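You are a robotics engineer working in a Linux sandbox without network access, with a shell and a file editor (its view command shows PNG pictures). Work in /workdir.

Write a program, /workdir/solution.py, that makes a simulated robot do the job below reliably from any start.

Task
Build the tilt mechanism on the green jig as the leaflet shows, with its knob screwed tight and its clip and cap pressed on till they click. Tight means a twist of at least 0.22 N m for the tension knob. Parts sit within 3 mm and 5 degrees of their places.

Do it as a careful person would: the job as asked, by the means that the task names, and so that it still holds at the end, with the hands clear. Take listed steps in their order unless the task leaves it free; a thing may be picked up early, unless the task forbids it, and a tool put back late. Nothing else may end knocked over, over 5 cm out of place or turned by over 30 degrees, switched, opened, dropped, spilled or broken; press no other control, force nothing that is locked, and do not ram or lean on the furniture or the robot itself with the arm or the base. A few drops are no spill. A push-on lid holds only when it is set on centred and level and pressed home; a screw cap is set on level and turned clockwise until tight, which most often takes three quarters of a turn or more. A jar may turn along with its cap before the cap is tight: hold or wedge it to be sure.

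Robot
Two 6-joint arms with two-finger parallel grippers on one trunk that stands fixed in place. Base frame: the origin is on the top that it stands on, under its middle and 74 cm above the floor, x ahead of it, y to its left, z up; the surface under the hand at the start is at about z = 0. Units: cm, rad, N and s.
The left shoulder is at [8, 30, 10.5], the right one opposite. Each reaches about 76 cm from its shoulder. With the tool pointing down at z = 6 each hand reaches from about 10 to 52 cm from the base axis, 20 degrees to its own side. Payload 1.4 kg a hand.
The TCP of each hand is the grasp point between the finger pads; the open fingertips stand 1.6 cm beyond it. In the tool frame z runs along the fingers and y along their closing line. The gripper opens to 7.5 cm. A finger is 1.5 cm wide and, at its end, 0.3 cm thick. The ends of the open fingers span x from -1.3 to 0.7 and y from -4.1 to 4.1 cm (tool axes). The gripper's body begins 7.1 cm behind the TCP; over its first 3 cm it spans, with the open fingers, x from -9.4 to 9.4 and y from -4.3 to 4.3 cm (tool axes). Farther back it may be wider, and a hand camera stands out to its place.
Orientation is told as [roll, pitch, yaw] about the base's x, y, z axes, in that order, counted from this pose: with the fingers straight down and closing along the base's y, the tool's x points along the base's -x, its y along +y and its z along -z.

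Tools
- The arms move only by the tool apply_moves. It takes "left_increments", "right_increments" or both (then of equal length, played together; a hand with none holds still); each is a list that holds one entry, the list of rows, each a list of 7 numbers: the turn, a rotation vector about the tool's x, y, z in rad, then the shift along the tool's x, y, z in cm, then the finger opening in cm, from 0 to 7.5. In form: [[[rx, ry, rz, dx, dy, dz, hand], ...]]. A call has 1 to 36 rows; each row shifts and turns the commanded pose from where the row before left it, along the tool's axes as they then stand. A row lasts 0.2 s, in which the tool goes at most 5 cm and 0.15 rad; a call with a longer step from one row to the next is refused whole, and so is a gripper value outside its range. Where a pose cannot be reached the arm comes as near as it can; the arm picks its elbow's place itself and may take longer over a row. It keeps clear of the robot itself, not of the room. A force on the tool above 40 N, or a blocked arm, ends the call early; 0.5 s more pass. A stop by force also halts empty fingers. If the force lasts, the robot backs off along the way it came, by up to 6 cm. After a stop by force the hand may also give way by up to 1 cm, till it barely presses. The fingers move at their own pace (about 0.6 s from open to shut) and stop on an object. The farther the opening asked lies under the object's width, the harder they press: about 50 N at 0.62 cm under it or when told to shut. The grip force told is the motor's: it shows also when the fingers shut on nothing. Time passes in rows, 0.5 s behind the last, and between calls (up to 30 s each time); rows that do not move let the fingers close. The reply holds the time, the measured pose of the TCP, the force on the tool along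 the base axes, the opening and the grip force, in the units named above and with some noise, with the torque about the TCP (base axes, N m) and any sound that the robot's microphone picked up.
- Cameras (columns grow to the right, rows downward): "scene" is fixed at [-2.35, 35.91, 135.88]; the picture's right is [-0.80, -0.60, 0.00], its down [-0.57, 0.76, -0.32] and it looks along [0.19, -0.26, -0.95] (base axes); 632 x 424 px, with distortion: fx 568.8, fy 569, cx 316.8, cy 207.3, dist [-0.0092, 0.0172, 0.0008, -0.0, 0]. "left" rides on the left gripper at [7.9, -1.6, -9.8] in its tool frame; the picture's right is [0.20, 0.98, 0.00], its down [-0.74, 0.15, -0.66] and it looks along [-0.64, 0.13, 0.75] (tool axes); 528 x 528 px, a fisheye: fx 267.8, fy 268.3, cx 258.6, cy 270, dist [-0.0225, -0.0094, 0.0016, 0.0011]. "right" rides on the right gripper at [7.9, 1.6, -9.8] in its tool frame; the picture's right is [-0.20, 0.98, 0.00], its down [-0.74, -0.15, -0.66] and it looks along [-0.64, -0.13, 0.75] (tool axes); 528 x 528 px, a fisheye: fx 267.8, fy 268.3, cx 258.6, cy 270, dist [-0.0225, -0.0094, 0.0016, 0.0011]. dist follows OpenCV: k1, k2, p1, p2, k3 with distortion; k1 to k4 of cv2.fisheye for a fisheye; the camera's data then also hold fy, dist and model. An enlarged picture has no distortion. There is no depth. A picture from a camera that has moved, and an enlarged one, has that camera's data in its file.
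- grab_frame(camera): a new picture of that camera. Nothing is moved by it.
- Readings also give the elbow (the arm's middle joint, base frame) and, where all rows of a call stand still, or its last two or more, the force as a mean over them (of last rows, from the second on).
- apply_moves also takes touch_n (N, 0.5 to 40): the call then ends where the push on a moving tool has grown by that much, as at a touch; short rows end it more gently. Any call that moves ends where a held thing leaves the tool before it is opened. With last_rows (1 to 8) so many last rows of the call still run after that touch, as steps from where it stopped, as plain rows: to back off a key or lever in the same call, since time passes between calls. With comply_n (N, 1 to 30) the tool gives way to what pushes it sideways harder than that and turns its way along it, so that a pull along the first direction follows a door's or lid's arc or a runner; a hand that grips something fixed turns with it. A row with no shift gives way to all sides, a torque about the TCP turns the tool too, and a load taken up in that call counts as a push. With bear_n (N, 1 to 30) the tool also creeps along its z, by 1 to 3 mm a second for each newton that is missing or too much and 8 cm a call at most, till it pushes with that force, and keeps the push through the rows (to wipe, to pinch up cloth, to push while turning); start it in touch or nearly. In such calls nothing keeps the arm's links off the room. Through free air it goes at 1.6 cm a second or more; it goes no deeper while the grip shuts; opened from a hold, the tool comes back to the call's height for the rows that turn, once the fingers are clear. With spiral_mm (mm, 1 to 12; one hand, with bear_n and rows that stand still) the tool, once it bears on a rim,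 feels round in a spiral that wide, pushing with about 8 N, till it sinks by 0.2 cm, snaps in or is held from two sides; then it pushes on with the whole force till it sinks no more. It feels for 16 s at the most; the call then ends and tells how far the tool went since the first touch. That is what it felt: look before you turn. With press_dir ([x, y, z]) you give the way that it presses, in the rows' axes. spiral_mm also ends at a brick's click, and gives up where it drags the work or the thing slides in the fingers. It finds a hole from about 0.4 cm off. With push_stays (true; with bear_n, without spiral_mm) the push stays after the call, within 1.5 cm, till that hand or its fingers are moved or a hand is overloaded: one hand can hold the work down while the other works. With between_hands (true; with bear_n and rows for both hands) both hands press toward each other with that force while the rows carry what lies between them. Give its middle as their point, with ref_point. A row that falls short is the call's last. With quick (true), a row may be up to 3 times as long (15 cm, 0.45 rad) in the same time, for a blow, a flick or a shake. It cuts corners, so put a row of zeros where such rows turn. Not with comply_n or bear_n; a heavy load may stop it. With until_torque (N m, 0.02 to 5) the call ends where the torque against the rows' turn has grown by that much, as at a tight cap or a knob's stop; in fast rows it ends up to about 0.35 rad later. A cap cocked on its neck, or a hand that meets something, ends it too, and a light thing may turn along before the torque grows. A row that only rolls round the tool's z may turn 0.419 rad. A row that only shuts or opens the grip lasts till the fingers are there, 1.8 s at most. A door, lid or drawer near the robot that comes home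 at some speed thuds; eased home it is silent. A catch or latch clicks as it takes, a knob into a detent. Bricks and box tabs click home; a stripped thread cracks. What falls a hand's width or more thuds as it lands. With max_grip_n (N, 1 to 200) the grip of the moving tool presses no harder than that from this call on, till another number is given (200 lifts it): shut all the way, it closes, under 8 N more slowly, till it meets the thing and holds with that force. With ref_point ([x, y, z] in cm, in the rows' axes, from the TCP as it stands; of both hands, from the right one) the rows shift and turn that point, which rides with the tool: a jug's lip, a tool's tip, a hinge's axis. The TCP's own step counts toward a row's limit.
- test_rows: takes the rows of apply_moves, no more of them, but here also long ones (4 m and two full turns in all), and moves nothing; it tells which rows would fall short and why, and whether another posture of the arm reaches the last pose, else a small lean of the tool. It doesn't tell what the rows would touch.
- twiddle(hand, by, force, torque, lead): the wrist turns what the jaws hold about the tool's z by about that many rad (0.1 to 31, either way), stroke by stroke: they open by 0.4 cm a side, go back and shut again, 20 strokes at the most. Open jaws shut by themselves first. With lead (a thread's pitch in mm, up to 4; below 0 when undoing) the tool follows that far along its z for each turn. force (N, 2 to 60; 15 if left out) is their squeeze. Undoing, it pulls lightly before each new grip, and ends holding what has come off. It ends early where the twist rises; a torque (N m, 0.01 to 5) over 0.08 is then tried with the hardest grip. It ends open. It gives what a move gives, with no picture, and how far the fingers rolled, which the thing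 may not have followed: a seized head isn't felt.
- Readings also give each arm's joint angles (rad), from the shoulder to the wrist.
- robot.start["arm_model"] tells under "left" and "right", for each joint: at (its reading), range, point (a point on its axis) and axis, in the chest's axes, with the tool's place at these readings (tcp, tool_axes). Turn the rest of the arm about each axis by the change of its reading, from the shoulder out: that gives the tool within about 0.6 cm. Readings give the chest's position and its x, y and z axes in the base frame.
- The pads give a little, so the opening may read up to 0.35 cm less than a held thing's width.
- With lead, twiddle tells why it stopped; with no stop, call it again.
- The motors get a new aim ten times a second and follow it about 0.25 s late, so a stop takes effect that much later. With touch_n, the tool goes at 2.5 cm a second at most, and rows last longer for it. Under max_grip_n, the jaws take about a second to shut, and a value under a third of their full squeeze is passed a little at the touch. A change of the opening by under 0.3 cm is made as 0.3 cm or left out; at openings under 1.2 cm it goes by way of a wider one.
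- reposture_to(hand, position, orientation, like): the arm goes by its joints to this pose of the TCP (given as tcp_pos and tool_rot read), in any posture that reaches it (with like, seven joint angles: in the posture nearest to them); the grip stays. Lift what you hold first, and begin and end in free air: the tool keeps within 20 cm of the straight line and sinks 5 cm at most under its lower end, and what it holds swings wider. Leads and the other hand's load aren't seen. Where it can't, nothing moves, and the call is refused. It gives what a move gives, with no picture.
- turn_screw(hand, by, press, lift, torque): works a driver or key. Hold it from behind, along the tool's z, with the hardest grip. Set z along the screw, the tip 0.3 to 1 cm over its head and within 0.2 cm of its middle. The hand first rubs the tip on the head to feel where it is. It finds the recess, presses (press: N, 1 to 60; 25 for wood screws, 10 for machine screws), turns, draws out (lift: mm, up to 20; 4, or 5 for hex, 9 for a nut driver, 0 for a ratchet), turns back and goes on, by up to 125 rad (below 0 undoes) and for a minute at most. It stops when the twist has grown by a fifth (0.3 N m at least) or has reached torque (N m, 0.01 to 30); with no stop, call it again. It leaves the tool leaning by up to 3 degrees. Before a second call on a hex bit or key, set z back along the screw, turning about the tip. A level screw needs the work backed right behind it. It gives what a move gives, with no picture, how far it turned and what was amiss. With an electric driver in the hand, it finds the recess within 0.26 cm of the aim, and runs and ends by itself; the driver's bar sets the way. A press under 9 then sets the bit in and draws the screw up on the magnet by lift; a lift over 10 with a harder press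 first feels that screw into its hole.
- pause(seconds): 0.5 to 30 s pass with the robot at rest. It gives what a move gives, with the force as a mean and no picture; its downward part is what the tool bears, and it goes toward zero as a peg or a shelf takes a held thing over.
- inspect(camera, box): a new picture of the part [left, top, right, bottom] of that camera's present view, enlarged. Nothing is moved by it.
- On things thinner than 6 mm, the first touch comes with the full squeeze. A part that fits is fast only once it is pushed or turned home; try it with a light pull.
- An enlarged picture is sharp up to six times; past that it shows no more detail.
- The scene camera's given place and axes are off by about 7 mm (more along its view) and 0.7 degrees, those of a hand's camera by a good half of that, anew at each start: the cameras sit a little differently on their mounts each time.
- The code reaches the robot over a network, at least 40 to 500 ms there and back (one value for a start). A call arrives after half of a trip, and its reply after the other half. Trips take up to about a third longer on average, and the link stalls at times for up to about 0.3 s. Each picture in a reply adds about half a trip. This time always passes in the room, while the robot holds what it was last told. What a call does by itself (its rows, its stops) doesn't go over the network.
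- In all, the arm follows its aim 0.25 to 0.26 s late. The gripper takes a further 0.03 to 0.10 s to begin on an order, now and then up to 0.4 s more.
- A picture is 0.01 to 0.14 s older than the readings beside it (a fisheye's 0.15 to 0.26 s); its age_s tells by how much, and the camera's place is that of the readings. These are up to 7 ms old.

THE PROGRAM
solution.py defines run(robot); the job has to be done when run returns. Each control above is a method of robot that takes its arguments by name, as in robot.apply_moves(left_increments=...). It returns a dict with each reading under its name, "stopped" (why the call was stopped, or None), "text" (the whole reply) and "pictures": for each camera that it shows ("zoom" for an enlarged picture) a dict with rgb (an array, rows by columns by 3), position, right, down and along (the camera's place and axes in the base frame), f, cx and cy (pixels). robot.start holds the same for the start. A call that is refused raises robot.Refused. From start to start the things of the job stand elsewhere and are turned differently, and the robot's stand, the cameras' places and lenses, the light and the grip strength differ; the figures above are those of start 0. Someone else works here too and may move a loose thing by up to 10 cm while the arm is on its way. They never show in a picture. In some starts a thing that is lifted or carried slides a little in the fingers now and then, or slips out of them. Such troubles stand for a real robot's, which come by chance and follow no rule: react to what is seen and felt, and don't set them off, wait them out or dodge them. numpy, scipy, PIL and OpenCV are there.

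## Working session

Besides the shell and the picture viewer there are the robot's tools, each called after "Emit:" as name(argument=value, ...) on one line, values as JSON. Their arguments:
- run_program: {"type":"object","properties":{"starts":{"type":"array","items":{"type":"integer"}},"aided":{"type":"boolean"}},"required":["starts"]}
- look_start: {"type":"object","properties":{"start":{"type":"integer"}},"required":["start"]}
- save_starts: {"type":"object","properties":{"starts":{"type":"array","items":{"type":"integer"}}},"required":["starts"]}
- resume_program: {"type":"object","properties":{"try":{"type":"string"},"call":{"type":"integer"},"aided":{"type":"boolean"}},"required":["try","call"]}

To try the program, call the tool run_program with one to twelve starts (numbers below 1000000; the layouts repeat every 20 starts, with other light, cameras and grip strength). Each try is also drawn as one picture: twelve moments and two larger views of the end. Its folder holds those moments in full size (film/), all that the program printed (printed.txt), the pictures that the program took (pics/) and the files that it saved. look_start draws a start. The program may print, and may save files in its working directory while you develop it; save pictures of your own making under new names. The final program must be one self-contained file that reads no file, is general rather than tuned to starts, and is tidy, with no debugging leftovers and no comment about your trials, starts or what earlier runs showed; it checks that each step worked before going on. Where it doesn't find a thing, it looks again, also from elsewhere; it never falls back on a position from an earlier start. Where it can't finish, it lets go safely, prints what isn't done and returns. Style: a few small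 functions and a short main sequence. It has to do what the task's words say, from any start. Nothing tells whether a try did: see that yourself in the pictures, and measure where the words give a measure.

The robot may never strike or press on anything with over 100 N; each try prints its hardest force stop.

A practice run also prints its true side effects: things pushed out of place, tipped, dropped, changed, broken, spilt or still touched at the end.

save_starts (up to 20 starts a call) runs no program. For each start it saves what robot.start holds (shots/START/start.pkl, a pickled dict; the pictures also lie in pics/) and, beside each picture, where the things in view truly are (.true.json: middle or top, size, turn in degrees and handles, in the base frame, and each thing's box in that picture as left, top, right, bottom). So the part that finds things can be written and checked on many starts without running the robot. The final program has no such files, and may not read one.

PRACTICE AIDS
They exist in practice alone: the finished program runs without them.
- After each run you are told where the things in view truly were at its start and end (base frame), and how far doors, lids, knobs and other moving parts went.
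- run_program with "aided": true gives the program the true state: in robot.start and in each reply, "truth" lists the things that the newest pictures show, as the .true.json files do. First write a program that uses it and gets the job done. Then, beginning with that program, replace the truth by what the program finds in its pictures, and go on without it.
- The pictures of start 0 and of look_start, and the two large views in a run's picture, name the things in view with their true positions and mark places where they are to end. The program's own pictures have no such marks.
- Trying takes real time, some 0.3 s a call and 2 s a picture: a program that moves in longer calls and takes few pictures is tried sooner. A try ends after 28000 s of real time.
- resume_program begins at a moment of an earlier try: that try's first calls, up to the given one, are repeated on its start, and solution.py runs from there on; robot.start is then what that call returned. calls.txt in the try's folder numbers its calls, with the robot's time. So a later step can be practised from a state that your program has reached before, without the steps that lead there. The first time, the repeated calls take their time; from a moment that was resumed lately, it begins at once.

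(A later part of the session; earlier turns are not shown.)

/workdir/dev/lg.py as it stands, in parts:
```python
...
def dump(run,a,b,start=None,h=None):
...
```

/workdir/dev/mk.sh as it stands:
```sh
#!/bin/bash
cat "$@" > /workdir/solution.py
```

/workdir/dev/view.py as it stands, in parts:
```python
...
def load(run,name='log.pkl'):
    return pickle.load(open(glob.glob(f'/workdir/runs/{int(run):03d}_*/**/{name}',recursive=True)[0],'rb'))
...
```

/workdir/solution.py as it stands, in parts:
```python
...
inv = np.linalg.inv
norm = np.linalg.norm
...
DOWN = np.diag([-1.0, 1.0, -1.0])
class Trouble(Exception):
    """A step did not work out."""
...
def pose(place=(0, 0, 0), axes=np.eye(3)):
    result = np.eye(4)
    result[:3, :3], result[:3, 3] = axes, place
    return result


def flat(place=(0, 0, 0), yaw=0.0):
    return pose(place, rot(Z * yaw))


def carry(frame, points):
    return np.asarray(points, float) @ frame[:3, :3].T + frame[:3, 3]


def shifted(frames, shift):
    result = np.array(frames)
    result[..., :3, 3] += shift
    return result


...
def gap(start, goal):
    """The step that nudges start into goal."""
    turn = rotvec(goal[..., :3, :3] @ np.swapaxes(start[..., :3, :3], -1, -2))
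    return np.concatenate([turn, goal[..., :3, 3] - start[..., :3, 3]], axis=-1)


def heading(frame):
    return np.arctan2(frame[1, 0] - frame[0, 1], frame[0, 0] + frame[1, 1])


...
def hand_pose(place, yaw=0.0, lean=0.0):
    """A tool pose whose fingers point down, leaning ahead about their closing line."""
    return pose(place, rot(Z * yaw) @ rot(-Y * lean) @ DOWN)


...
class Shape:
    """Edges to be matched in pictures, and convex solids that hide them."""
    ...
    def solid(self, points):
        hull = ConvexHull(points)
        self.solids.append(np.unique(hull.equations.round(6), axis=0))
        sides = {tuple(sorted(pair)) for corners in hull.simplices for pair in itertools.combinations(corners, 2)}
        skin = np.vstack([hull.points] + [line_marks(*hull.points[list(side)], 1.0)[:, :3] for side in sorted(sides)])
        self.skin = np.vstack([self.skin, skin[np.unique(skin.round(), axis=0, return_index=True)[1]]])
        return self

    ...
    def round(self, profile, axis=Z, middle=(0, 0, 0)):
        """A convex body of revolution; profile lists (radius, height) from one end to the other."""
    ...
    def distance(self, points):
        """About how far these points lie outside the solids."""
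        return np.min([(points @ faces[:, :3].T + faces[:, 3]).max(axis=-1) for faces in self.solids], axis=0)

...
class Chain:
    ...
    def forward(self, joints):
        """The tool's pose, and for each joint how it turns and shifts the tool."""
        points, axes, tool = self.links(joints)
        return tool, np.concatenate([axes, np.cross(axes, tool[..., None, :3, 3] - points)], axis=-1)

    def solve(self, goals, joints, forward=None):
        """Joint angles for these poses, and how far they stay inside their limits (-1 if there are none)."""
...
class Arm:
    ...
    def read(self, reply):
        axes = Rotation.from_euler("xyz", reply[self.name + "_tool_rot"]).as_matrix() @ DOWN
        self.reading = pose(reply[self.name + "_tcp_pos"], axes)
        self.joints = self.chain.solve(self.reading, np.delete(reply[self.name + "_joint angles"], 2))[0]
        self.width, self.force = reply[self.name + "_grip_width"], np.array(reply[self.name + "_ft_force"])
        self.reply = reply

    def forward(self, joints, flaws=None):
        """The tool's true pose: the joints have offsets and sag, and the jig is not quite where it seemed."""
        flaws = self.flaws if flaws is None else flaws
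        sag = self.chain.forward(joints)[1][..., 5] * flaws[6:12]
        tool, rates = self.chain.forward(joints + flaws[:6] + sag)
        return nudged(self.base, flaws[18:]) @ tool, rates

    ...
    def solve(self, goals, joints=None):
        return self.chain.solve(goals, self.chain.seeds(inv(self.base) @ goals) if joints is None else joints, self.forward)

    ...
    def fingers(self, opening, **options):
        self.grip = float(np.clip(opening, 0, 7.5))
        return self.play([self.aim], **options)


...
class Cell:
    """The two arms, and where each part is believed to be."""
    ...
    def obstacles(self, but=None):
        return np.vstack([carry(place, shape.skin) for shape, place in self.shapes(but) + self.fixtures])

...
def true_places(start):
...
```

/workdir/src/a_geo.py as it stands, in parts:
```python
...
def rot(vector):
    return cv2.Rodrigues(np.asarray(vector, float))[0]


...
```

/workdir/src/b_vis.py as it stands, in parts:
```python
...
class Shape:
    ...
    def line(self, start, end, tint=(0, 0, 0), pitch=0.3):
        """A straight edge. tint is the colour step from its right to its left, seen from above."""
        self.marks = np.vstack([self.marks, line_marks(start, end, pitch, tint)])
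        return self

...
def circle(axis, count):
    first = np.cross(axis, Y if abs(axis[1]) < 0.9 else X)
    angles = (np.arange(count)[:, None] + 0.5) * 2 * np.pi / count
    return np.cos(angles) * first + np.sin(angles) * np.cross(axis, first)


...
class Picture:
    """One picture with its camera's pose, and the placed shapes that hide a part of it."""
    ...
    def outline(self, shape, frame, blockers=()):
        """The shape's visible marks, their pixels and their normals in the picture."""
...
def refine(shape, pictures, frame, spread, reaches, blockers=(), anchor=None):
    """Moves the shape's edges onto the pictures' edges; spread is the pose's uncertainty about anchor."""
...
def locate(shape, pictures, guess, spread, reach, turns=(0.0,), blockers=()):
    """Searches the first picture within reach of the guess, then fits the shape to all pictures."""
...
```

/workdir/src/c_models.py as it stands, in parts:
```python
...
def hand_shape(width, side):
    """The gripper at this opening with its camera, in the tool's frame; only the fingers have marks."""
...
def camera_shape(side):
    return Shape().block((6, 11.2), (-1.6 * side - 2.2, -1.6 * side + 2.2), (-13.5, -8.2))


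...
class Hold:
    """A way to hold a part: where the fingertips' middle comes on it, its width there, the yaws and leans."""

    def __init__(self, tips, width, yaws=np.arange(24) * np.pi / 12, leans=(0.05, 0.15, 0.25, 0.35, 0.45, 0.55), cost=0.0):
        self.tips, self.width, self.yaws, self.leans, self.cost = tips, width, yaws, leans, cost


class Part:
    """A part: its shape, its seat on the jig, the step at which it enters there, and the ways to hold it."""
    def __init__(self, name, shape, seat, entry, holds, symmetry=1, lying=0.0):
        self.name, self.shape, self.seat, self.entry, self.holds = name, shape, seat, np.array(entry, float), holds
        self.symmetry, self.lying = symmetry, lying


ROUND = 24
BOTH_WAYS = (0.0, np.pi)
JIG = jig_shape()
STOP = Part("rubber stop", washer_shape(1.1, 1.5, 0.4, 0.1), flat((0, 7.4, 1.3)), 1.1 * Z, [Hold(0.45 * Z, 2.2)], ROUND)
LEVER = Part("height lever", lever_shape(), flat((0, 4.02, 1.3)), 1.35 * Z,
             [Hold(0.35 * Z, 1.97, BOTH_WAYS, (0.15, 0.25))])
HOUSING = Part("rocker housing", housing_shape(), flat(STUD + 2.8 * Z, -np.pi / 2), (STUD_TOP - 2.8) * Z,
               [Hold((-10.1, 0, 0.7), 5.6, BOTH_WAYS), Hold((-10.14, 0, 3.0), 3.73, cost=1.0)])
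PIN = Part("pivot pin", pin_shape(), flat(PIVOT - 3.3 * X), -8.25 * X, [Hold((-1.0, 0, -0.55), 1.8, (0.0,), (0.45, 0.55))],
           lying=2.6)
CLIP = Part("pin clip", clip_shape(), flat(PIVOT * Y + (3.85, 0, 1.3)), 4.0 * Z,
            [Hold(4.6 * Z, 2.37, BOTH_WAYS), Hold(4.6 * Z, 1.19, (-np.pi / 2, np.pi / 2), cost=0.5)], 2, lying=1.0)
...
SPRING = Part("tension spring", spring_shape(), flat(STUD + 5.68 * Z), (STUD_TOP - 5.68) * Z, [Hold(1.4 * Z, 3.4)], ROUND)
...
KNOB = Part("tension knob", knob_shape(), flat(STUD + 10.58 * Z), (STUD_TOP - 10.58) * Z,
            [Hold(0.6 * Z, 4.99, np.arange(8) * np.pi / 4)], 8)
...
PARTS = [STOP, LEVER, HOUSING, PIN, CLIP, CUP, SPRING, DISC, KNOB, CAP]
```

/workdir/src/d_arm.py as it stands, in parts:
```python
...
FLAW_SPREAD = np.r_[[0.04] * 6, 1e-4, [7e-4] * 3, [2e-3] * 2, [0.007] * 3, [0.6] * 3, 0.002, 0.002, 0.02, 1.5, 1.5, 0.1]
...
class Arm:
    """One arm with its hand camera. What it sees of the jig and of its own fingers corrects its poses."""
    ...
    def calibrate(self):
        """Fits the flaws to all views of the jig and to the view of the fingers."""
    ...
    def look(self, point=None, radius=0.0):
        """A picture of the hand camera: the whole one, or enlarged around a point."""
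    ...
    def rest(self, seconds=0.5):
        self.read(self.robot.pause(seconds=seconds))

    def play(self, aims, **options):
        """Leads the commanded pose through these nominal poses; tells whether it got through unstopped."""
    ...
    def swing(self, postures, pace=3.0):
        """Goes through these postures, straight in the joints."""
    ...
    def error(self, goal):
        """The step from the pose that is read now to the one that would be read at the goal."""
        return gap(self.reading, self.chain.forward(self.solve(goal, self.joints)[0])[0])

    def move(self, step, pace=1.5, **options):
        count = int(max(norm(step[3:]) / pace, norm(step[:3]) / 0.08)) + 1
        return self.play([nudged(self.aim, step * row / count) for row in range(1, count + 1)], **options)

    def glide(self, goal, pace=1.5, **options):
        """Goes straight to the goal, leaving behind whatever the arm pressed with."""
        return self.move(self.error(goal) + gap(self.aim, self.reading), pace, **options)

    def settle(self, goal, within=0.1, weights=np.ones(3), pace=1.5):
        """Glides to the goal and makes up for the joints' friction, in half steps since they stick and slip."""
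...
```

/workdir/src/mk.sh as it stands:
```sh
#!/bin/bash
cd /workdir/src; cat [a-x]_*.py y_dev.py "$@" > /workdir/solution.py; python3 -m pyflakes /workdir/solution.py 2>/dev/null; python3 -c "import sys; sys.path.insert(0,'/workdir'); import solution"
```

```bash
cd /workdir/src; cp -r /workdir/src /workdir/dev/src_ctx2
python3 - <<'E'
import re
s=open('c_models.py').read()
s=s.replace('''    def __init__(self, tips, width, yaws=np.arange(24) * np.pi / 12, leans=(0.05, 0.15, 0.25, 0.35, 0.45, 0.55), cost=0.0):''',
'''    def __init__(self, tips, width, yaws=np.arange(24) * np.pi / 12, leans=np.arange(-0.25, 0.7, 0.1), cost=0.0):''')
s=s.replace('''[Hold(0.35 * Z, 1.97, BOTH_WAYS, (0.15, 0.25))]''','''[Hold(0.35 * Z, 1.97, BOTH_WAYS, (-0.15, 0.0, 0.15, 0.25))]''')
s=s.replace('''[Hold((-10.1, 0, 0.7), 5.6, BOTH_WAYS), Hold((-10.14, 0, 3.0), 3.73, cost=1.0)]''','''[Hold((-10.14, 0, 3.0), 3.73, np.arange(2, 11) * np.pi / 12)]''')
open('c_models.py','w').write(s)
E
cat > f_plan.py <<'E'
# ---------------------------------------------------------------- planning

TIPS = np.array([0.2, 0.0, 1.6])
RAISE = 2.5
CAMERAS = {side: camera_shape(side) for side in (1, -1)}


def robot_shape():
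    """The mast and the arms' feet, in the base frame."""
    body = Shape().round([(6.5, 0), (6.5, 3)]).round([(3.5, 3), (3.5, 40)])
    for y in (-30, 30):
        body.round([(6.0, 0), (6.0, 15)], middle=np.array([6, y, 0]))
    return body


def leaflet_shape():
    return Shape().solid(np.array([(x, y, z) for y in (-22, 22) for x, z in ((13, 0), (21, 26.5), (32, 0))]))


def backed(tools, by=6.5):
    """These tool poses drawn back along the fingers."""
    return tools @ pose(-by * Z)


def hand_shapes(arm, width):
    return [(hand_shape(round(min(width, 7.5), 1), arm.side), np.eye(4)), (CAMERAS[arm.side], np.eye(4))]


def clearance(tools, movers, obstacles):
    """For each tool pose, the least distance of the shapes that ride with the tool from the obstacle points."""
    result = np.empty(len(tools))
    for index, tool in enumerate(tools):
        near = carry(inv(tool), obstacles[norm(obstacles - tool[:3, 3], axis=1) < 22])
        result[index] = min(shape.distance(carry(inv(place), near)).min(initial=9.0) for shape, place in movers)
    return result


def strain(arm, tools, lift, width, obstacles):
    """How awkward these tool poses are, also shifted by lift and drawn back; infinite where they can't be taken."""
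    stations = (tools, shifted(tools, lift), backed(tools))
    joints, slack = arm.solve(tools)
    for others in stations[1:]:
        slack = np.minimum(slack, arm.solve(others, joints)[1])
    cost = np.full(len(tools), np.inf)
    good = slack > 0.05
    room = np.min([clearance(poses[good], hand_shapes(arm, width), obstacles) for poses in stations], axis=0)
    cost[good] = (10 * np.maximum(0, 0.2 - slack[good]) + 0.15 * joints[good, 5] ** 2
                  + 1.5 * np.maximum(0, 1.0 - room) + 40 * np.maximum(0, 0.1 - room))
    return cost


def grasps_of(hold):
    """The tool's poses in the part's frame, by yaw in steps of 15 degrees and by lean."""
    return np.array([[hand_pose(hold.tips, step * np.pi / 12, lean) @ pose(-TIPS) for lean in hold.leans]
                     for step in range(ROUND)])


def hold_costs(arm, hold, place, lift, play, obstacles):
    """The strain of each grasp of this hold on a part at this place."""
    grasps = grasps_of(hold)
    steps = np.round(np.multiply(hold.yaws, 12 / np.pi)).astype(int) % ROUND
    tools = (place @ grasps[steps]).reshape(-1, 4, 4)
    costs = np.full(grasps.shape[:2], np.inf)
    costs[steps] = strain(arm, tools, lift, hold.width + play, obstacles).reshape(len(steps), -1)
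    return costs + hold.cost / 2 + np.abs(hold.leans) / 2 + 4 * np.maximum(0, np.abs(hold.leans) - 0.5)


class Plan:
    """Which arm takes a part and how, and where it brings it."""

    def __init__(self, cost=np.inf, arm=None, hold=None, grasp=None, goal=None):
        self.cost, self.arm, self.hold, self.grasp, self.goal = cost, arm, hold, grasp, goal


def survey_grasps(arms, part, place, lift, play, obstacles):
    return {(arm, hold): hold_costs(arm, hold, place, lift, play, obstacles) for arm in arms for hold in part.holds}


def best_plan(part, taking, leaving, goal):
    """The easiest grasp that serves both for taking the part and for leaving it at goal."""
    best = Plan()
    for (arm, hold), costs in taking.items():
        for turn in range(part.symmetry):
            total = costs + np.roll(leaving[arm, hold], -turn * ROUND // part.symmetry, axis=0)
            index = np.unravel_index(np.argmin(total), total.shape)
            if total[index] < best.cost:
                best = Plan(total[index], arm, hold, grasps_of(hold)[index], goal @ flat(yaw=2 * np.pi * turn / part.symmetry))
    return best


def free_spots(part, obstacles):
    """Poses on the table before and beside the jig where the part has room around it."""
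    yaws = np.arange(-2, 3) * np.pi / 4 + heading(part.seat) if part.symmetry == 1 else [0.0]
    spots = np.array([flat((x, y, 0), yaw) for x in np.arange(-22, 3, 4) for y in np.arange(-24, 25, 4) for yaw in yaws])
    room = clearance(spots, [(part.shape, np.eye(4))], obstacles)
    return spots[np.argsort(-np.minimum(room, 5) + norm(spots[:, :3, 3] + 12 * X, axis=1) / 50)[:min(30, (room > 2).sum())]]


def plan_carry(arms, part, start, obstacles):
    """The easiest way to bring the part from start to its seat, or else to a spot from which that is easier."""
    taking = survey_grasps(arms, part, start, RAISE * Z, 2.0, obstacles)
    seating = survey_grasps(arms, part, part.seat, part.before(1.3), 0.8, obstacles)
    best = best_plan(part, taking, seating, part.seat)
    if best.cost > 4.0:
        for spot in free_spots(part, obstacles) if part.lying == 0 else ():
            resting = survey_grasps(arms, part, spot, RAISE * Z, 2.0, obstacles)
            plan = best_plan(part, taking, resting, spot)
            plan.cost += best_plan(part, resting, seating, part.seat).cost + 1.5
            best = min(best, plan, key=lambda one: one.cost)
            if best.cost < 4.5:
                break
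    if best.cost > 30:
        raise Trouble(f"no hand can take the {part.name} where it lies")
    return best


def route(arm, goal, load, obstacles):
    """Postures that lead to the goal over all obstacles, rising no more than that takes."""
    end, slack = arm.solve(goal)
    if slack < 0:
        raise Trouble(f"the {arm.name} arm can't reach its goal")
    movers = hand_shapes(arm, arm.width) + load
    best = (-np.inf, [end])
    for first, second in sorted(itertools.product(np.arange(5) * 0.11, repeat=2), key=sum):
        postures = [np.maximum(joints - rise * np.eye(6)[1], arm.chain.limits[:, 0] + 0.05)
                    for joints, rise in ((arm.joints, first), (end, second))] + [end]
        tools = arm.forward(np.vstack([np.linspace(a, b, 2 + int(np.abs(b - a).max() / 0.06))
                                       for a, b in zip([arm.joints] + postures, postures)]))[0]
        height = np.min([(tools @ place @ np.c_[shape.skin, np.ones(len(shape.skin))].T)[:, 2].min(axis=1)
                         for shape, place in movers], axis=0)
        room = np.minimum(clearance(tools, movers, obstacles), height - 2.0)
        away = [norm(gap(ending, tools) * [8, 8, 8, 1, 1, 1], axis=1) for ending in tools[[0, -1]]]
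        needed = np.minimum(2.0, np.minimum(room[0] + 0.25 * away[0], room[-1] + 0.25 * away[1]) - 0.3)
        best = max(best, ((room - needed).min(), postures), key=lambda option: option[0])
        if best[0] > 0:
            break
    return best[1]


E
python3 - <<'E'
s=open('/workdir/src/c_models.py').read()
s=s.replace('''        self.symmetry, self.lying = symmetry, lying
''','''        self.symmetry, self.lying = symmetry, lying
        self.way = -self.entry / norm(self.entry)

    def before(self, margin):
        """The step from the seat to where the part is this far from entering."""
        return self.entry - margin * self.way
''')
open('/workdir/src/c_models.py','w').write(s)
E
cat > /workdir/dev/t2.py <<'E'
import sys,json,glob,pickle,time; sys.path.insert(0,'/workdir')
from solution import *
class Rb: pass
def fake(s):
    rb=Rb(); rb.start=pickle.load(open(f'/workdir/shots/{s}/start.pkl','rb')); rb.start['truth']=json.load(open(glob.glob(f'/workdir/shots/{s}/pics/*scene*.true.json')[0]))['things']
    cell=Cell(rb); jig,cell.places=true_places(rb.start)
    for arm in cell.arms: arm.base=inv(jig)
    cell.fixtures=[(robot_shape(),inv(jig)),(leaflet_shape(),np.eye(4))]
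    return cell
if __name__=='__main__':
  for s in map(int,sys.argv[1:]) if sys.argv[1:] else range(20):
    cell=fake(s); out=[]; t=time.time()
    for part in PARTS:
        txt=part.name.split()[1][:4]
        while part in cell.places:
            try: p=plan_carry(cell.arms,part,cell.places[part],cell.obstacles(part))
            except Trouble: txt+=' XXXXX'; break
            txt+=f' {p.cost:.1f}{p.arm.name[0]}{np.arctan2(-p.grasp[0,2]*np.cos(heading(p.grasp@pose(axes=DOWN)))-p.grasp[1,2]*np.sin(heading(p.grasp@pose(axes=DOWN))),-p.grasp[2,2])*-100:.0f}'+('*' if p.hold.cost else '')
            if norm(p.goal[:3,3]-part.seat[:3,3])<.01: break
            cell.places[part]=p.goal
        out.append(txt)
        cell.places[part]=part.seat
    print(f'{s:2d}','|'.join(out),round(time.time()-t),flush=True)
E
./mk.sh z1.py; cd ../dev; timeout 560 python3 t2.py
```

```text
 0 stop 0.2l15|leve 1.4l25|hous 2.9l-25 0.5l45|pin 1.5r45|clip 1.0r35|cup 1.2r35|spri 1.2r35|disc 0.9r35|knob 0.4r35|cap 1.4r45 6
 1 stop 0.1l5|leve 1.2l25|hous 0.4l35|pin 1.5l45|clip 1.6l55|cup 1.0l35|spri 1.2r45|disc 0.9l35|knob 2.0r65|cap 1.6l45 4
 2 stop 0.1l5|leve 3.2l-0 1.4l15|hous 0.4l35|pin 2.7r45|clip 1.1l35|cup 1.2r45|spri 1.2r45|disc 1.6r55|knob 0.5r45|cap 1.5l45 4
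 3 stop 0.1l5|leve 1.5l15|hous 3.7l5 0.4l35|pin 1.5l45|clip 1.1l45|cup 1.0l35|spri 1.2r45|disc 1.0r45|knob 0.5l45|cap 1.5l45 5
 4 stop 0.4l35|leve 1.1l25|hous 1.2l45|pin 1.5r45|clip 1.0r35|cup 1.2r35|spri 1.0r35|disc 1.5r55|knob 0.4r35|cap 2.1l55 4
 5 stop 0.1l5|leve 1.0l15|hous 2.3l-5 0.5l35|pin 1.5l45|clip 1.6l55|cup 1.2r45|spri 1.0l35|disc 1.0r45|knob 0.4l35|cap 1.5l45 4
 6 stop 0.1l5|leve XXXXX|hous 1.9l55|pin 1.5r45|clip 2.3l45*|cup 1.0l35|spri 1.2r45|disc 1.1r45|knob 0.5r45|cap 1.6l45 5
 7 stop 0.2l15|leve 1.5l25|hous 0.5l45|pin 1.5r45|clip 1.0r35|cup 1.2r35|spri 1.0r35|disc 0.9r35|knob 0.4r35|cap 3.4l-15 1.4r45 5
 8 stop 0.1l5|leve 3.4l15 1.3l15|hous 0.7l35|pin 1.7l45|clip 1.7l45|cup 1.0l35|spri 1.6r45|disc 0.9l35|knob 0.5r45|cap 1.7l45 4
 9 stop 0.2l15|leve 3.2l-0 1.4l15|hous 0.4l35|pin 1.5l45|clip 0.9l25|cup 1.1l35|spri 1.6r45|disc 1.0l45|knob 0.5r45|cap 2.3l45 4
10 stop 0.1l5|leve 4.4l15 2.5l0|hous 0.4l35|pin 1.5l45|clip 2.8r65|cup 1.2r45|spri 1.0l35|disc 0.9l35|knob 3.0r65|cap 1.5l45 4
11 stop 0.1l5|leve 1.0l15|hous 0.4l35|pin 1.5r45|clip 2.3l45*|cup 1.1l45|spri 2.0r45|disc 1.0r45|knob 0.5l45|cap 2.5l45 4
12 stop 0.1l5|leve 1.3l15|hous 0.7l35|pin 1.8r55|clip 2.5l45*|cup 1.0l35|spri 1.6r45|disc 1.0l45|knob 0.5r45|cap 1.6l45 4
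13 stop 0.1l5|leve 1.4l15|hous 1.9l25|pin 1.5r45|clip 2.7r65|cup 1.0l35|spri 1.2r45|disc 1.0l45|knob 0.5r45|cap 1.5l45 4
14 stop 0.1l5|leve 2.2l15|hous 0.5l35|pin 1.6r45|clip 2.8r65|cup 1.2r45|spri 1.0l35|disc 1.0r45|knob 0.5l45|cap 1.5l45 3
15 stop 0.2l15|leve 1.2l25|hous 0.5l45|pin 1.5r45|clip 1.0r35|cup 1.2r35|spri 1.1r35|disc 0.9r35|knob 0.4r35|cap 1.4r45 3
16 stop 0.3l25|leve 3.4l15 1.3l15|hous 1.0l45|pin 1.5l45|clip 1.6l55|cup 1.2r45|spri 1.0l35|disc 0.9l35|knob 0.5r45|cap 1.6l45 3
17 stop 0.1l5|leve 1.5l15|hous 0.4l35|pin 1.6l45|clip 2.8r65|cup 1.2r45|spri 1.0l35|disc 1.0r45|knob 0.5l45|cap 1.5l45 3
18 stop 0.2l15|leve 2.9l-0 1.2r25|hous 2.7l-5 0.5l45|pin 1.5r45|clip 1.1r35|cup 1.2r35|spri XXXXX|disc 0.9r35|knob 0.8r35|cap 1.9r55 13
19 stop 0.1l5|leve 1.3l15|hous 0.4l35|pin 1.5r45|clip 1.1r45|cup 1.1r25|spri 1.0r35|disc 0.9l35|knob 0.4r35|cap 1.8r45 3
```

```bash
cd /workdir/dev; cat > t8.py <<'E'
from t2 import *
for s,part in ((6,LEVER),(18,SPRING),(10,LEVER)):
    cell=fake(s); p=cell.places[part]; print(s,(inv(cell.arms[0].base)@p)[:3,3],np.degrees(heading(p)), [ (t['centre'],t['size'],t['yaw']) for t in cell.robot.start['truth'] if 'leaflet' in t['name']])
    for arm in cell.arms:
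        h=part.holds[0]; g=grasps_of(h)
        for k in (0,12) if part is LEVER else (0,1,23):
            T=p@g[k]; j,sl=arm.solve(T); print(arm.name,k,sl, clearance(T,hand_shapes(arm,4),cell.obstacles(part)), j[-1])
E
python3 t8.py
```

```text
6 [55.46 44.22  0.  ] -58.00000000000001 [([66.2, 5.8, 13.3], [42.0, 19.3, 26.5], -91.0)]
left 0 [-1.   -1.   -1.    0.03] [1.38 1.37 2.17 2.69] [-0.28  1.19  0.38  1.51  1.33 -1.28]
left 12 [ 0.19  0.08 -1.   -1.  ] [4.44 3.44 3.67 3.66] [-0.28  1.19  0.38  1.63  1.81  1.86]
right 0 [-1. -1. -1. -1.] [1.38 1.37 2.17 2.69] [0.98 1.41 0.07 1.52 1.73 2.  ]
right 12 [-1. -1. -1. -1.] [3.18 2.15 0.99 1.24] [ 0.99  1.41  0.07  1.37  1.41 -1.14]
18 [ 66.  -23.6   0. ] -166.0 [([64.2, 2.0, 13.3], [42.0, 19.3, 26.5], -95.0)]
left 0 [-1. -1. -1. -1. -1. -1. -1. -1. -1. -1.] [-1.89 -2.11 -2.11 -1.57 -1.91 -2.87 -2.71 -2.55 -1.45 -1.18] [ 0.66  1.38  0.12  1.72  1.19 -2.25]
left 1 [-1. -1. -1. -1. -1. -1. -1. -1. -1. -1.] [-0.44 -0.73 -0.73 -0.87 -1.91 -2.98 -2.6  -2.41 -1.3  -1.1 ] [ 0.65  1.38  0.12  1.62  1.11 -1.97]
left 23 [-1. -1. -1. -1. -1. -1. -1. -1. -1. -1.] [-2.67 -2.69 -2.59 -1.51 -1.9  -2.8  -2.81 -2.6  -1.56 -1.3 ] [ 0.68  1.38  0.12  1.79  1.28 -2.5 ]
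right 0 [-0.93 -1.   -1.   -1.   -1.   -1.   -1.   -1.   -1.   -1.  ] [-1.89 -2.11 -2.11 -1.57 -1.91 -2.87 -2.71 -2.55 -1.45 -1.18] [0.12 1.4  0.07 2.1  1.64 3.03]
right 1 [-0.63 -1.   -1.   -1.   -1.   -1.   -1.   -1.   -1.   -1.  ] [-0.44 -0.73 -0.73 -0.87 -1.91 -2.98 -2.6  -2.41 -1.3  -1.1 ] [0.15 1.4  0.07 2.08 1.77 2.82]
right 23 [-0.94 -1.   -1.   -1.   -1.   -1.   -1.   -1.   -1.   -1.  ] [-2.67 -2.69 -2.59 -1.51 -1.9  -2.8  -2.81 -2.6  -1.56 -1.3 ] [ 0.09  1.4   0.07  2.11  1.51 -3.04]
10 [43.84 54.41  0.  ] 167.0 [([65.7, 11.1, 13.3], [42.0, 19.3, 26.5], -91.0)]
left 0 [-0.16 -0.2  -0.26 -0.3 ] [6.48 5.87 5.4  5.4 ] [-0.57  0.82  1.08  1.42  1.75  2.36]
left 12 [-0.09  0.22  0.43  0.56] [3.84 5.43 6.27 6.62] [-0.57  0.69  1.29  0.98  1.39 -0.79]
right 0 [-1. -1. -1. -1.] [6.48 5.87 5.11 3.93] [ 1.15  1.41  0.07  1.48  1.41 -1.77]
right 12 [-1. -1. -1. -1.] [3.84 5.43 6.27 6.62] [1.15 1.41 0.07 1.41 1.73 1.38]
```

```bash
cd /workdir/src; sed -i 's/BOTH_WAYS, (-0.15, 0.0, 0.15, 0.25))/BOTH_WAYS, (0.15, 0.25, 0.35, 0.45, 0.55))/' c_models.py
cat > g_cell.py <<'E'
# ---------------------------------------------------------------- the work cell

LOOSE = np.r_[[0.01] * 2, 0.3, [3.0] * 2, 0.15]
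FIXED = np.r_[[0.02] * 3, [0.5] * 3]
IN_HAND = np.array([0.01, 0.03, 0.02, 0.15, 0.03, 0.1])


class Cell:
    """The two arms, and where each part is believed to be."""

    def __init__(self, robot):
        self.robot = robot
        self.arms = [Arm(robot, "left"), Arm(robot, "right")]
        self.places, self.fitted = {}, []
        self.fixtures = []

    def shapes(self, but=None):
        return [(JIG, np.eye(4))] + [(part.shape, place) for part, place in self.places.items() if part is not but]

    def obstacles(self, but=None):
        return np.vstack([carry(place, shape.skin) for shape, place in self.shapes(but) + self.fixtures])

    def travel(self, arm, goal, part=None, held=None):
        for other in self.arms:
            if other is not arm:
                self.park(other)
        arm.swing(route(arm, goal, [(part.shape, held)] if part else [], self.obstacles(part)))

    def park(self, arm):
        goal = arm.base @ hand_pose((8, 52 * arm.side, 17), 1.45 * arm.side, 0.2)
        if norm(gap(arm.tool, goal)[3:]) > 6:
            arm.swing(route(arm, goal, [], self.obstacles()))


def study_fingers(arm):
    """Finds how the hand camera sits, from pictures of the fingers."""
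    for opening in (2.0, 4.0, 6.0):
        arm.fingers(opening)
        arm.rest()
        pictures = [Picture(picture.data, arm.given_mount) for picture in (arm.look(), arm.look(arm.tool[:3, 3], 4.5))]
        fit = locate(hand_shape(round(arm.width, 2), arm.side), pictures[::-1], np.eye(4), [0.007] * 3 + [0.8] * 3, 1.6)
        note("fingers", arm.name, fit.share, gap(np.eye(4), fit.pose), arm.width)
        arm.finger_fit = max(fit, arm.finger_fit or fit, key=lambda one: one.share)
    arm.calibrate()


def viewpoints(cell, arm, count):
    """Tool poses from which the jig is seen, as unlike each other as the arm allows."""
    bearing = np.arctan2(*-carry(arm.base, arm.chain.points[0])[1::-1])
    tools = []
    for yaw, lean, roll, height in itertools.product((0, -0.5, 0.5, -1.0, 1.0), (0.35, 0.1, 0.55), (0, -0.3, 0.3), (24, 28)):
        axes = hand_pose(Z, bearing + yaw, lean)[:3, :3] @ rot(X * roll)
        ray = axes @ (-0.36, 0, 0.93)
        tools.append(pose(ray * height / ray[2] - axes @ arm.given_mount[:3, 3], axes))
    tools = np.array(tools)
    joints, slack = arm.solve(tools)
    good = (slack > 0.08) & (tools[:, 2, 3] > 13) & (clearance(tools, hand_shapes(arm, 7.5), cell.obstacles()) > 4.5)
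    tools, joints, chosen = tools[good], joints[good], [0]
    while len(chosen) < count:
        chosen.append(np.argmax(norm(joints[:, None] - joints[chosen], axis=2).min(axis=1)))
    return tools[chosen]


def study_jig(cell, arm):
    """Calibrates the arm on several views of the jig."""
    arm.fingers(7.5)
    for tool in viewpoints(cell, arm, 7):
        cell.travel(arm, tool)
        arm.rest()
        picture = arm.look()
        fit = locate(JIG, [picture], np.eye(4), [0.1] * 3 + [3.0] * 3, 5.0 if len(arm.views) < 3 else 3.0, (0, -0.07, 0.07))
        note("view", arm.name, fit.share, gap(np.eye(4), fit.pose))
        if fit.share > 0.6:
            arm.views.append((arm.joints, inv(fit.pose) @ picture.pose))
            arm.calibrate()
    if len(arm.views) < 4:
        raise Trouble(f"the {arm.name} camera doesn't see the jig")


def sight(cell, arm, part, guess, reach, spread):
    """Fits a part near its guessed pose in new pictures of the hand camera."""
    arm.rest()
    middle = part.shape.skin.mean(axis=0)
    size = norm(part.shape.skin - middle, axis=1).max()
    pictures = [arm.look(carry(guess, middle), size + reach + 0.5)]
    if size > 5:
        pictures.insert(0, arm.look())
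    turns = (0,) if part.symmetry == ROUND or reach < 0.8 else (0, -0.1, 0.1) if part.symmetry < 8 else (0, -0.26, 0.26)
    fit = locate(part.shape, pictures, guess, spread, reach, turns, cell.shapes(part))
    if part.symmetry == ROUND:
        fit.pose = fit.pose @ flat(yaw=heading(guess) - heading(fit.pose))
    note("sight", part.name, fit.share, gap(guess, fit.pose), fit.pose[2, 3])
    show(pictures[-1], (part.shape, fit.pose))
    return fit


def turned_spread(frame, spread):
    """The covariance, in the outer axes, of a spread that is told in the frame's axes."""
    turn = np.kron(np.eye(2), frame[:3, :3])
    return turn @ np.diag(spread ** 2) @ turn.T


# ---------------------------------------------------------------- handling a part

class Load:
    """A part in a hand: its pose in the tool's frame, where it is to go, and the jig's pose as that arm sees it."""

    def __init__(self, part, plan, held):
        self.part, self.arm, self.hold, self.goal = part, plan.arm, plan.hold, plan.goal
        self.held, self.jig = held, np.eye(4)

    @property
    def pose(self):
        return self.arm.tool @ self.held

    def tool_at(self, shift):
        """The tool's pose when the part is this far from its goal."""
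        return self.jig @ shifted(self.goal, shift) @ inv(self.held)

    def left(self):
        """How far the part still has to go along its way."""
        return gap(self.pose, self.jig @ self.goal)[3:] @ self.part.way


def pick(cell, part):
    """Takes the part up in such a way that it can be brought on."""
    plan = plan_carry(cell.arms, part, cell.places[part], cell.obstacles(part))
    note("plan", part.name, plan.cost, plan.arm.name, plan.hold.width, heading(cell.places[part] @ plan.grasp @ pose(axes=DOWN)), np.arccos(-plan.grasp[2, 2]), plan.goal[:3, 3])
    arm = plan.arm
    arm.fingers(plan.hold.width + 2.0)
    cell.travel(arm, backed(cell.places[part] @ plan.grasp))
    hover_hook(cell, arm, part, plan)
    for back, reach in ((2.0, 2.0), (0.0, 0.5)):
        cell.places[part] = sight(cell, arm, part, cell.places[part], reach, LOOSE).pose
        arm.settle(backed(cell.places[part] @ plan.grasp, back), 0.3 if back else 0.1)
    held = inv(arm.tool) @ cell.places[part]
    arm.fingers(0)
    arm.rest()
    note("grip", arm.width, arm.reply[arm.name + "_gripper_force"], arm.force, held[:3, 3])
    held = shifted(held, -Y * carry(held, plan.hold.tips)[1])
    arm.glide(shifted(arm.tool, RAISE * Z))
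    fit = sight(cell, arm, part, arm.tool @ held, 0.5, turned_spread(arm.tool, IN_HAND))
    note("in hand", gap(held, inv(arm.tool) @ fit.pose), arm.width, arm.force)
    return Load(part, plan, inv(arm.tool) @ fit.pose)


def align(cell, load, shift, focus=np.zeros(3)):
    """Brings the held part to its goal plus shift by sight, so that its point focus is right."""
    arm, part, across = load.arm, load.part, 1 - 0.7 * np.abs(load.part.way)
    for attempt in range(4):
        arm.rest()
        target = carry(load.jig @ shifted(load.goal, shift), focus)
        pictures = [arm.look(), arm.look(target, 4.0)]
        others = [(shape, load.jig @ place) for shape, place in cell.shapes(part)]
        seen = refine(JIG, pictures, load.jig, FIXED, (0.4, 0.25, 0.15, 0.1, 0.06, 0.05), others[1:] + [(part.shape, load.pose)])
        fit = refine(part.shape, pictures, load.pose, turned_spread(arm.tool, IN_HAND), (0.15, 0.1, 0.06, 0.05), others)
        change = gap(load.held, inv(arm.tool) @ fit.pose)
        load.jig, load.held = seen.pose, inv(arm.tool) @ fit.pose
        miss = carry(load.pose, focus) - carry(load.jig @ shifted(load.goal, shift), focus)
        note("align", seen.share, fit.share, "jig", gap(np.eye(4), load.jig), "held", change, "miss", miss)
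        if attempt and norm(miss * across) < 0.12:
            break
        arm.settle(load.tool_at(shift), 0.07, across, 0.7)
    show(pictures[0], (JIG, load.jig), (part.shape, fit.pose))
    show(pictures[1], (JIG, load.jig), (part.shape, fit.pose))


def rub(arm, way, angle, reach):
    """Moves the hand to and fro across the way that it pushes."""
    across = rot(way * angle) @ circle(way, 1)[0]
    arm.play([shifted(arm.aim, reach * np.sin(row * np.pi / 4) * across) for row in range(1, 9)])


def slide_in(load, until=0.0, lag=0.4):
    """Feeds the part along its way till it is that far from its seat, rubbing it free where it catches."""
    arm, way = load.arm, load.part.way
    ahead = arm.error(shifted(arm.tool, way))[3:]
    hanging, rubs = min(0.0, gap(arm.reading, arm.aim)[3:] @ ahead), 0
    for _ in range(70):
        left, behind = load.left() - until, gap(arm.reading, arm.aim)[3:] @ ahead - hanging
        note("   push", left, "lag", behind, "off", gap(load.tool_at(until * -way), arm.tool), arm.force, arm.width)
        if left < 0.1 or rubs == 9:
            break
        if behind < lag:
            arm.move(np.r_[0, 0, 0, ahead * min(0.5, lag + 0.15 - behind)], 0.3)
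        else:
            rub(arm, ahead / norm(ahead), 1.1 * rubs, 0.25 + 0.04 * rubs)
            rubs += 1
    return left


def press(load, most, beyond=0.0):
    """Pushes the part on, till it clicks, is that far beyond its seat or the tool trails its command by most."""
    arm = load.arm
    ahead = arm.error(shifted(arm.tool, load.part.way))[3:]
    for _ in range(30):
        behind = gap(arm.reading, arm.aim)[3:] @ ahead
        note("   press", load.left(), "lag", behind, "off", gap(load.tool_at(np.zeros(3)), arm.tool), arm.force, arm.width)
        if behind > most or load.left() < -beyond or "click" in arm.reply["text"]:
            break
        arm.move(np.r_[0, 0, 0, ahead * 0.3], 0.3)


def let_go(cell, load):
    """Eases off, opens the fingers a little and draws them back."""
    arm = load.arm
    arm.glide(arm.tool)
    arm.fingers(load.hold.width + 0.9)
    cell.places[load.part] = load.goal
    arm.glide(backed(arm.tool))


E
cat > y_dev.py <<'E'
import pickle as _pk, time as _tm, os as _os
np.set_printoptions(precision=2, suppress=True, linewidth=220)
_T0 = _tm.time(); _LOG = []; _N = [0]
def _fmt(a):
    if isinstance(a, np.ndarray):
        if a.shape == (6,): a = np.r_[np.degrees(a[:3]), a[3:]]
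        return '[' + ' '.join(f'{v:.2f}' for v in a.ravel()) + ']'
    return f'{a:.2f}' if isinstance(a, float) else str(a)
def note(*args):
    with open('notes.txt', 'a') as f: f.write(f'{len(_LOG):4d} ' + ' '.join(_fmt(a) for a in args) + '\n')
def overlay(pic, *items):
    im = (255 * (pic.data['rgb'] / 255.) ** .7).astype(np.uint8)
    for j, (shape, T) in enumerate(items):
        m, uv, n = pic.outline(shape, T)
        for p, q in zip(uv, n):
            t = np.array([-q[1], q[0]]) * 1.0
            cv2.line(im, tuple(((p - t) * 16).astype(int)), tuple(((p + t) * 16).astype(int)), [(255, 0, 255), (0, 255, 255), (255, 255, 0)][j % 3], 1, cv2.LINE_AA, 4)
    return im
def show(pic, *items):
    _os.makedirs('ov', exist_ok=True); _N[0] += 1
    cv2.imwrite(f'ov/{len(_LOG):04d}_{_N[0]:03d}.jpg', overlay(pic, *items)[:, :, ::-1], [1, 92])
class Spy:
    """Logs every call; can first replay the log of an earlier try."""
    def __init__(s, robot, replay=None, upto=0):
        s.robot, s.start, s.old = robot, robot.start, []
        if replay:
            s.start, old = _pk.load(open(replay, 'rb')); s.old = old[:upto]
        s.Refused = getattr(robot, 'Refused', Exception)
    def __getattr__(s, name):
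        def call(**kw):
            if len(_LOG) < len(s.old):
                n, k, r = s.old[len(_LOG)]
                assert n == name, (len(_LOG), n, name)
                r = dict(r)
                if r.get('pictures'): r['pictures'] = {c: dict(p, rgb=cv2.imdecode(p['rgb'], 1)) for c, p in r['pictures'].items()}
            else:
                r = getattr(s.robot, name)(**kw)
            keep = dict(r)
            if r.get('pictures'): keep['pictures'] = {c: dict(p, rgb=cv2.imencode('.png', p['rgb'])[1]) for c, p in r['pictures'].items()}
            _LOG.append((name, kw, keep))
            extra = [l for l in r['text'].split('\n') if not l.startswith(('time', 'left_', 'right_', 'chest', 'left joints allow', 'right joints allow')) and l.strip()]
            if name not in ('grab_frame', 'inspect') and extra: note('   >>', name, ' | '.join(extra)[:300])
            return r
        return call
    def save(s):
        _pk.dump((s.start, _LOG), open('calls.pkl', 'wb'))
        note('real time', _tm.time() - _T0, 'cpu', _tm.process_time())
def _named():
    g = dict(globals()); d = {k: v for k, v in g.items() if isinstance(v, (Part, Shape)) or (isinstance(v, type) and v.__module__ == Part.__module__)}
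    for p in PARTS:
        d[p.name + '.shape'] = p.shape
        for i, h in enumerate(p.holds): d[f'{p.name}.{i}'] = h
    return d
def checkpoint(tag, *state):
    ids = {id(v): k for k, v in _named().items()}
    class P(_pk.Pickler):
        def persistent_id(s, o): return 'robot' if isinstance(o, Spy) else ids.get(id(o))
    _os.makedirs('cp', exist_ok=True); note('CHECKPOINT', tag)
    with open(f'cp/{len(_LOG)}.pkl', 'wb') as f: P(f).dump(state)
def restore(robot, run, call):
    import glob
    d = dict(_named(), robot=robot)
    class U(_pk.Unpickler):
        def persistent_load(s, k): return d[k]
    _LOG.extend([('old', {}, {})] * call)
    return U(open(glob.glob(f'/workdir/runs/{run}*/cp/{call}.pkl')[0], 'rb')).load()
def true_places(start):
    t = {x['name']: x for x in start['truth']}
    jig = pose([*t['mounting plate']['centre'][:2], 0]); out = {}
    for part in PARTS:
        x = t.get(part.name)
        if x is None: continue
        turn, off = {'height lever': (90, 5.4), 'rocker housing': (0, 6.3), 'pivot pin': (90, -3.35), 'pin clip': (90, 0)}.get(part.name, (0, 0))
        out[part] = inv(jig) @ flat([*x['centre'][:2], part.lying], np.radians(x['yaw'] + turn)) @ pose([off, 0, 0])
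    return jig, out

E
cat > z0.py <<'E'
def setup(robot):
    cell = Cell(robot)
    cell.jig, cell.places = true_places(robot.start)
    jig = cell.jig
    for arm in cell.arms: arm.base = inv(jig)
    cell.fixtures = [(robot_shape(), inv(jig)), (leaflet_shape(), np.eye(4))]
    for arm in cell.arms:
        cell.park(arm)
        study_fingers(arm)
    for arm in cell.arms:
        study_jig(cell, arm)
        note('flaws', arm.flaws / FLAW_SPREAD)
    return cell

def hover_hook(cell, arm, part, plan):
    r = arm.robot.grab_frame(camera=arm.name)
    t = dict(r, truth=r['truth'] + [dict(name='mounting plate', centre=cell.jig[:3, 3])])
    now = true_places(t)[1].get(part)
    if now is not None and norm(gap(now, cell.places[part])[3:]) > 1.0:
        note('MOVED', part.name, gap(cell.places[part], now))
        cell.places[part] = now @ flat(yaw=heading(cell.places[part]) - heading(now)) if part.symmetry == ROUND else now
        cell.travel(arm, backed(cell.places[part] @ plan.grasp))

def tell(cell, arm, part):
    r = arm.robot.grab_frame(camera=arm.name)
    note('TRUTH', [(_fmt(t['centre'] - cell.jig[:3, 3]), t['yaw'], t['tilt'], t['foot_top_z']) for t in r['truth'] if t['name'] == part.name])

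def bring(cell, part):
    while True:
        load = pick(cell, part); arm = load.arm
        if load.goal[2, 3] > 0.5: break
        cell.travel(arm, load.tool_at(RAISE * Z), part, load.held)
        arm.settle(load.tool_at(0.1 * Z), 0.15)
        let_go(cell, load)
    cell.travel(arm, load.tool_at(part.before(1.3)), part, load.held)
    arm.glide(load.tool_at(part.before(0.8)), 1.0)
    align(cell, load, part.before(0.35), 8.25 * X * (part is PIN))
    return load

def finish(cell, load):
    arm, part = load.arm, load.part
    arm.rest(); show(arm.look(carry(load.jig, load.goal[:3, 3]), 6), (JIG, load.jig), (part.shape, load.jig @ load.goal))
    tell(cell, arm, part)
    let_go(cell, load)
    sight(cell, arm, part, load.jig @ load.goal, 0.5, LOOSE)
    tell(cell, arm, part)

def run(robot):
    spy = Spy(robot)
    try: job(spy)
    finally: spy.save()

E
cat > z1.py <<'E'
def job(robot):
    cell = setup(robot)
    for part in PARTS[:8]:
        checkpoint(part.name, cell)
        load = bring(cell, part)
        checkpoint(part.name + ' aligned', cell, load)
        if part is HOUSING:
            slide_in(load, 3.0)
            align(cell, load, 2.9 * Z, -5.7 * X)
        if part is CLIP:
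            slide_in(load, 1.5); press(load, 2.6, 0.6)
        else:
            left = slide_in(load); press(load, 0.5, 0.5)
        finish(cell, load)
    load = bring(cell, KNOB)
    checkpoint('knob aligned', cell, load)
    slide_in(load, 0.6); press(load, 0.4, 0)
    arm = load.arm
    arm.rest(); show(arm.look(carry(load.jig, load.goal[:3, 3]), 6), (JIG, load.jig)); tell(cell, arm, KNOB)
    checkpoint('knob on', cell, load)
E
./mk.sh z0.py z1.py; cd ../dev; python3 t2.py 2 6 8 9 10 16 18 | cut -c1-70
```

```text
 2 stop 0.1l5|leve 3.4l15 1.4l15|hous 0.4l35|pin 2.7r45|clip 1.1l35|cu
 6 stop 0.1l5|leve XXXXX|hous 1.9l55|pin 1.5r45|clip 2.3l45*|cup 1.0l3
 8 stop 0.1l5|leve 3.4l15 1.3l15|hous 0.7l35|pin 1.7l45|clip 1.7l45|cu
 9 stop 0.2l15|leve 3.4l15 1.4l15|hous 0.4l35|pin 1.5l45|clip 0.9l25|c
10 stop 0.1l5|leve 4.3l15 2.4r55|hous 0.4l35|pin 1.5l45|clip 2.8r65|cu
16 stop 0.3l25|leve 3.4l15 1.3l15|hous 1.0l45|pin 1.5l45|clip 1.6l55|c
18 stop 0.2l15|leve 3.0l15 1.2r25|hous 2.7l-5 0.5l45|pin 1.5r45|clip 1
```

Emit:
run_program(starts=[0], aided=true)

```text
start 0: the program ran to its end; ended at 631 s after 592 calls; force stops 0; side effects: tm knob is still touched; picture: runs/012_start0/film.png
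truly, at the start (base frame, cm): rubber stop middle [30.2, 16.3, 0.7], turned -146.0 degrees; height lever middle [27.5, 36.7, 0.7], turned -161.0 degrees; rocker housing middle [49.9, 32.4, 2.6], turned 78.0 degrees; pivot pin middle [34.2, -20.2, 2.6], turned -101.0 degrees; spring cup middle [21.8, -9.9, 0.6], turned -140.0 degrees; tension spring middle [9.6, -15.9, 2.0], turned -120.0 degrees; thrust disc middle [27.1, -36.6, 0.5], turned -142.0 degrees; pin clip middle [33.4, -24.9, 3.8], turned -101.0 degrees; tension knob middle [47.5, -23.8, 1.5], turned 35.0 degrees; knob cap middle [22.3, -1.3, 0.9], turned 166.0 degrees; pin rest middle [33.9, -22.6, 1.4], turned -101.0 degrees; mounting plate middle [41.4, -2.0, 6.6], turned -90.0 degrees; stock box middle [69.9, 45.0, 4.5], turned -87.0 degrees; stock box middle [68.9, -48.0, 5.0], turned -92.0 degrees; tilt mechanism leaflet middle [65.0, -2.6, 13.3], turned -92.0 degrees
truly, at the end (base frame, cm): height lever middle [36.0, 2.0, 2.0], turned -90.0 degrees; rocker housing middle [41.5, -2.0, 5.4], turned -90.0 degrees; pivot pin middle [41.4, -2.5, 3.9], turned -90.0 degrees; spring cup middle [41.4, -8.3, 6.0], turned -149.0 degrees; tension spring middle [41.3, -8.3, 7.7], turned -120.0 degrees; thrust disc middle [41.4, -8.2, 10.1], turned -76.0 degrees; pin clip middle [45.2, -2.5, 4.1], turned -88.0 degrees; tension knob middle [41.4, -8.2, 12.8], turned 88.0 degrees; knob cap middle [22.3, -1.3, 0.9], turned 166.0 degrees; mounting plate middle [41.4, -2.0, 6.6], turned -90.0 degrees; pin rest middle [33.9, -22.6, 1.4], turned -101.0 degrees; tilt mechanism leaflet middle [65.0, -2.6, 13.3], turned -92.0 degrees
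```

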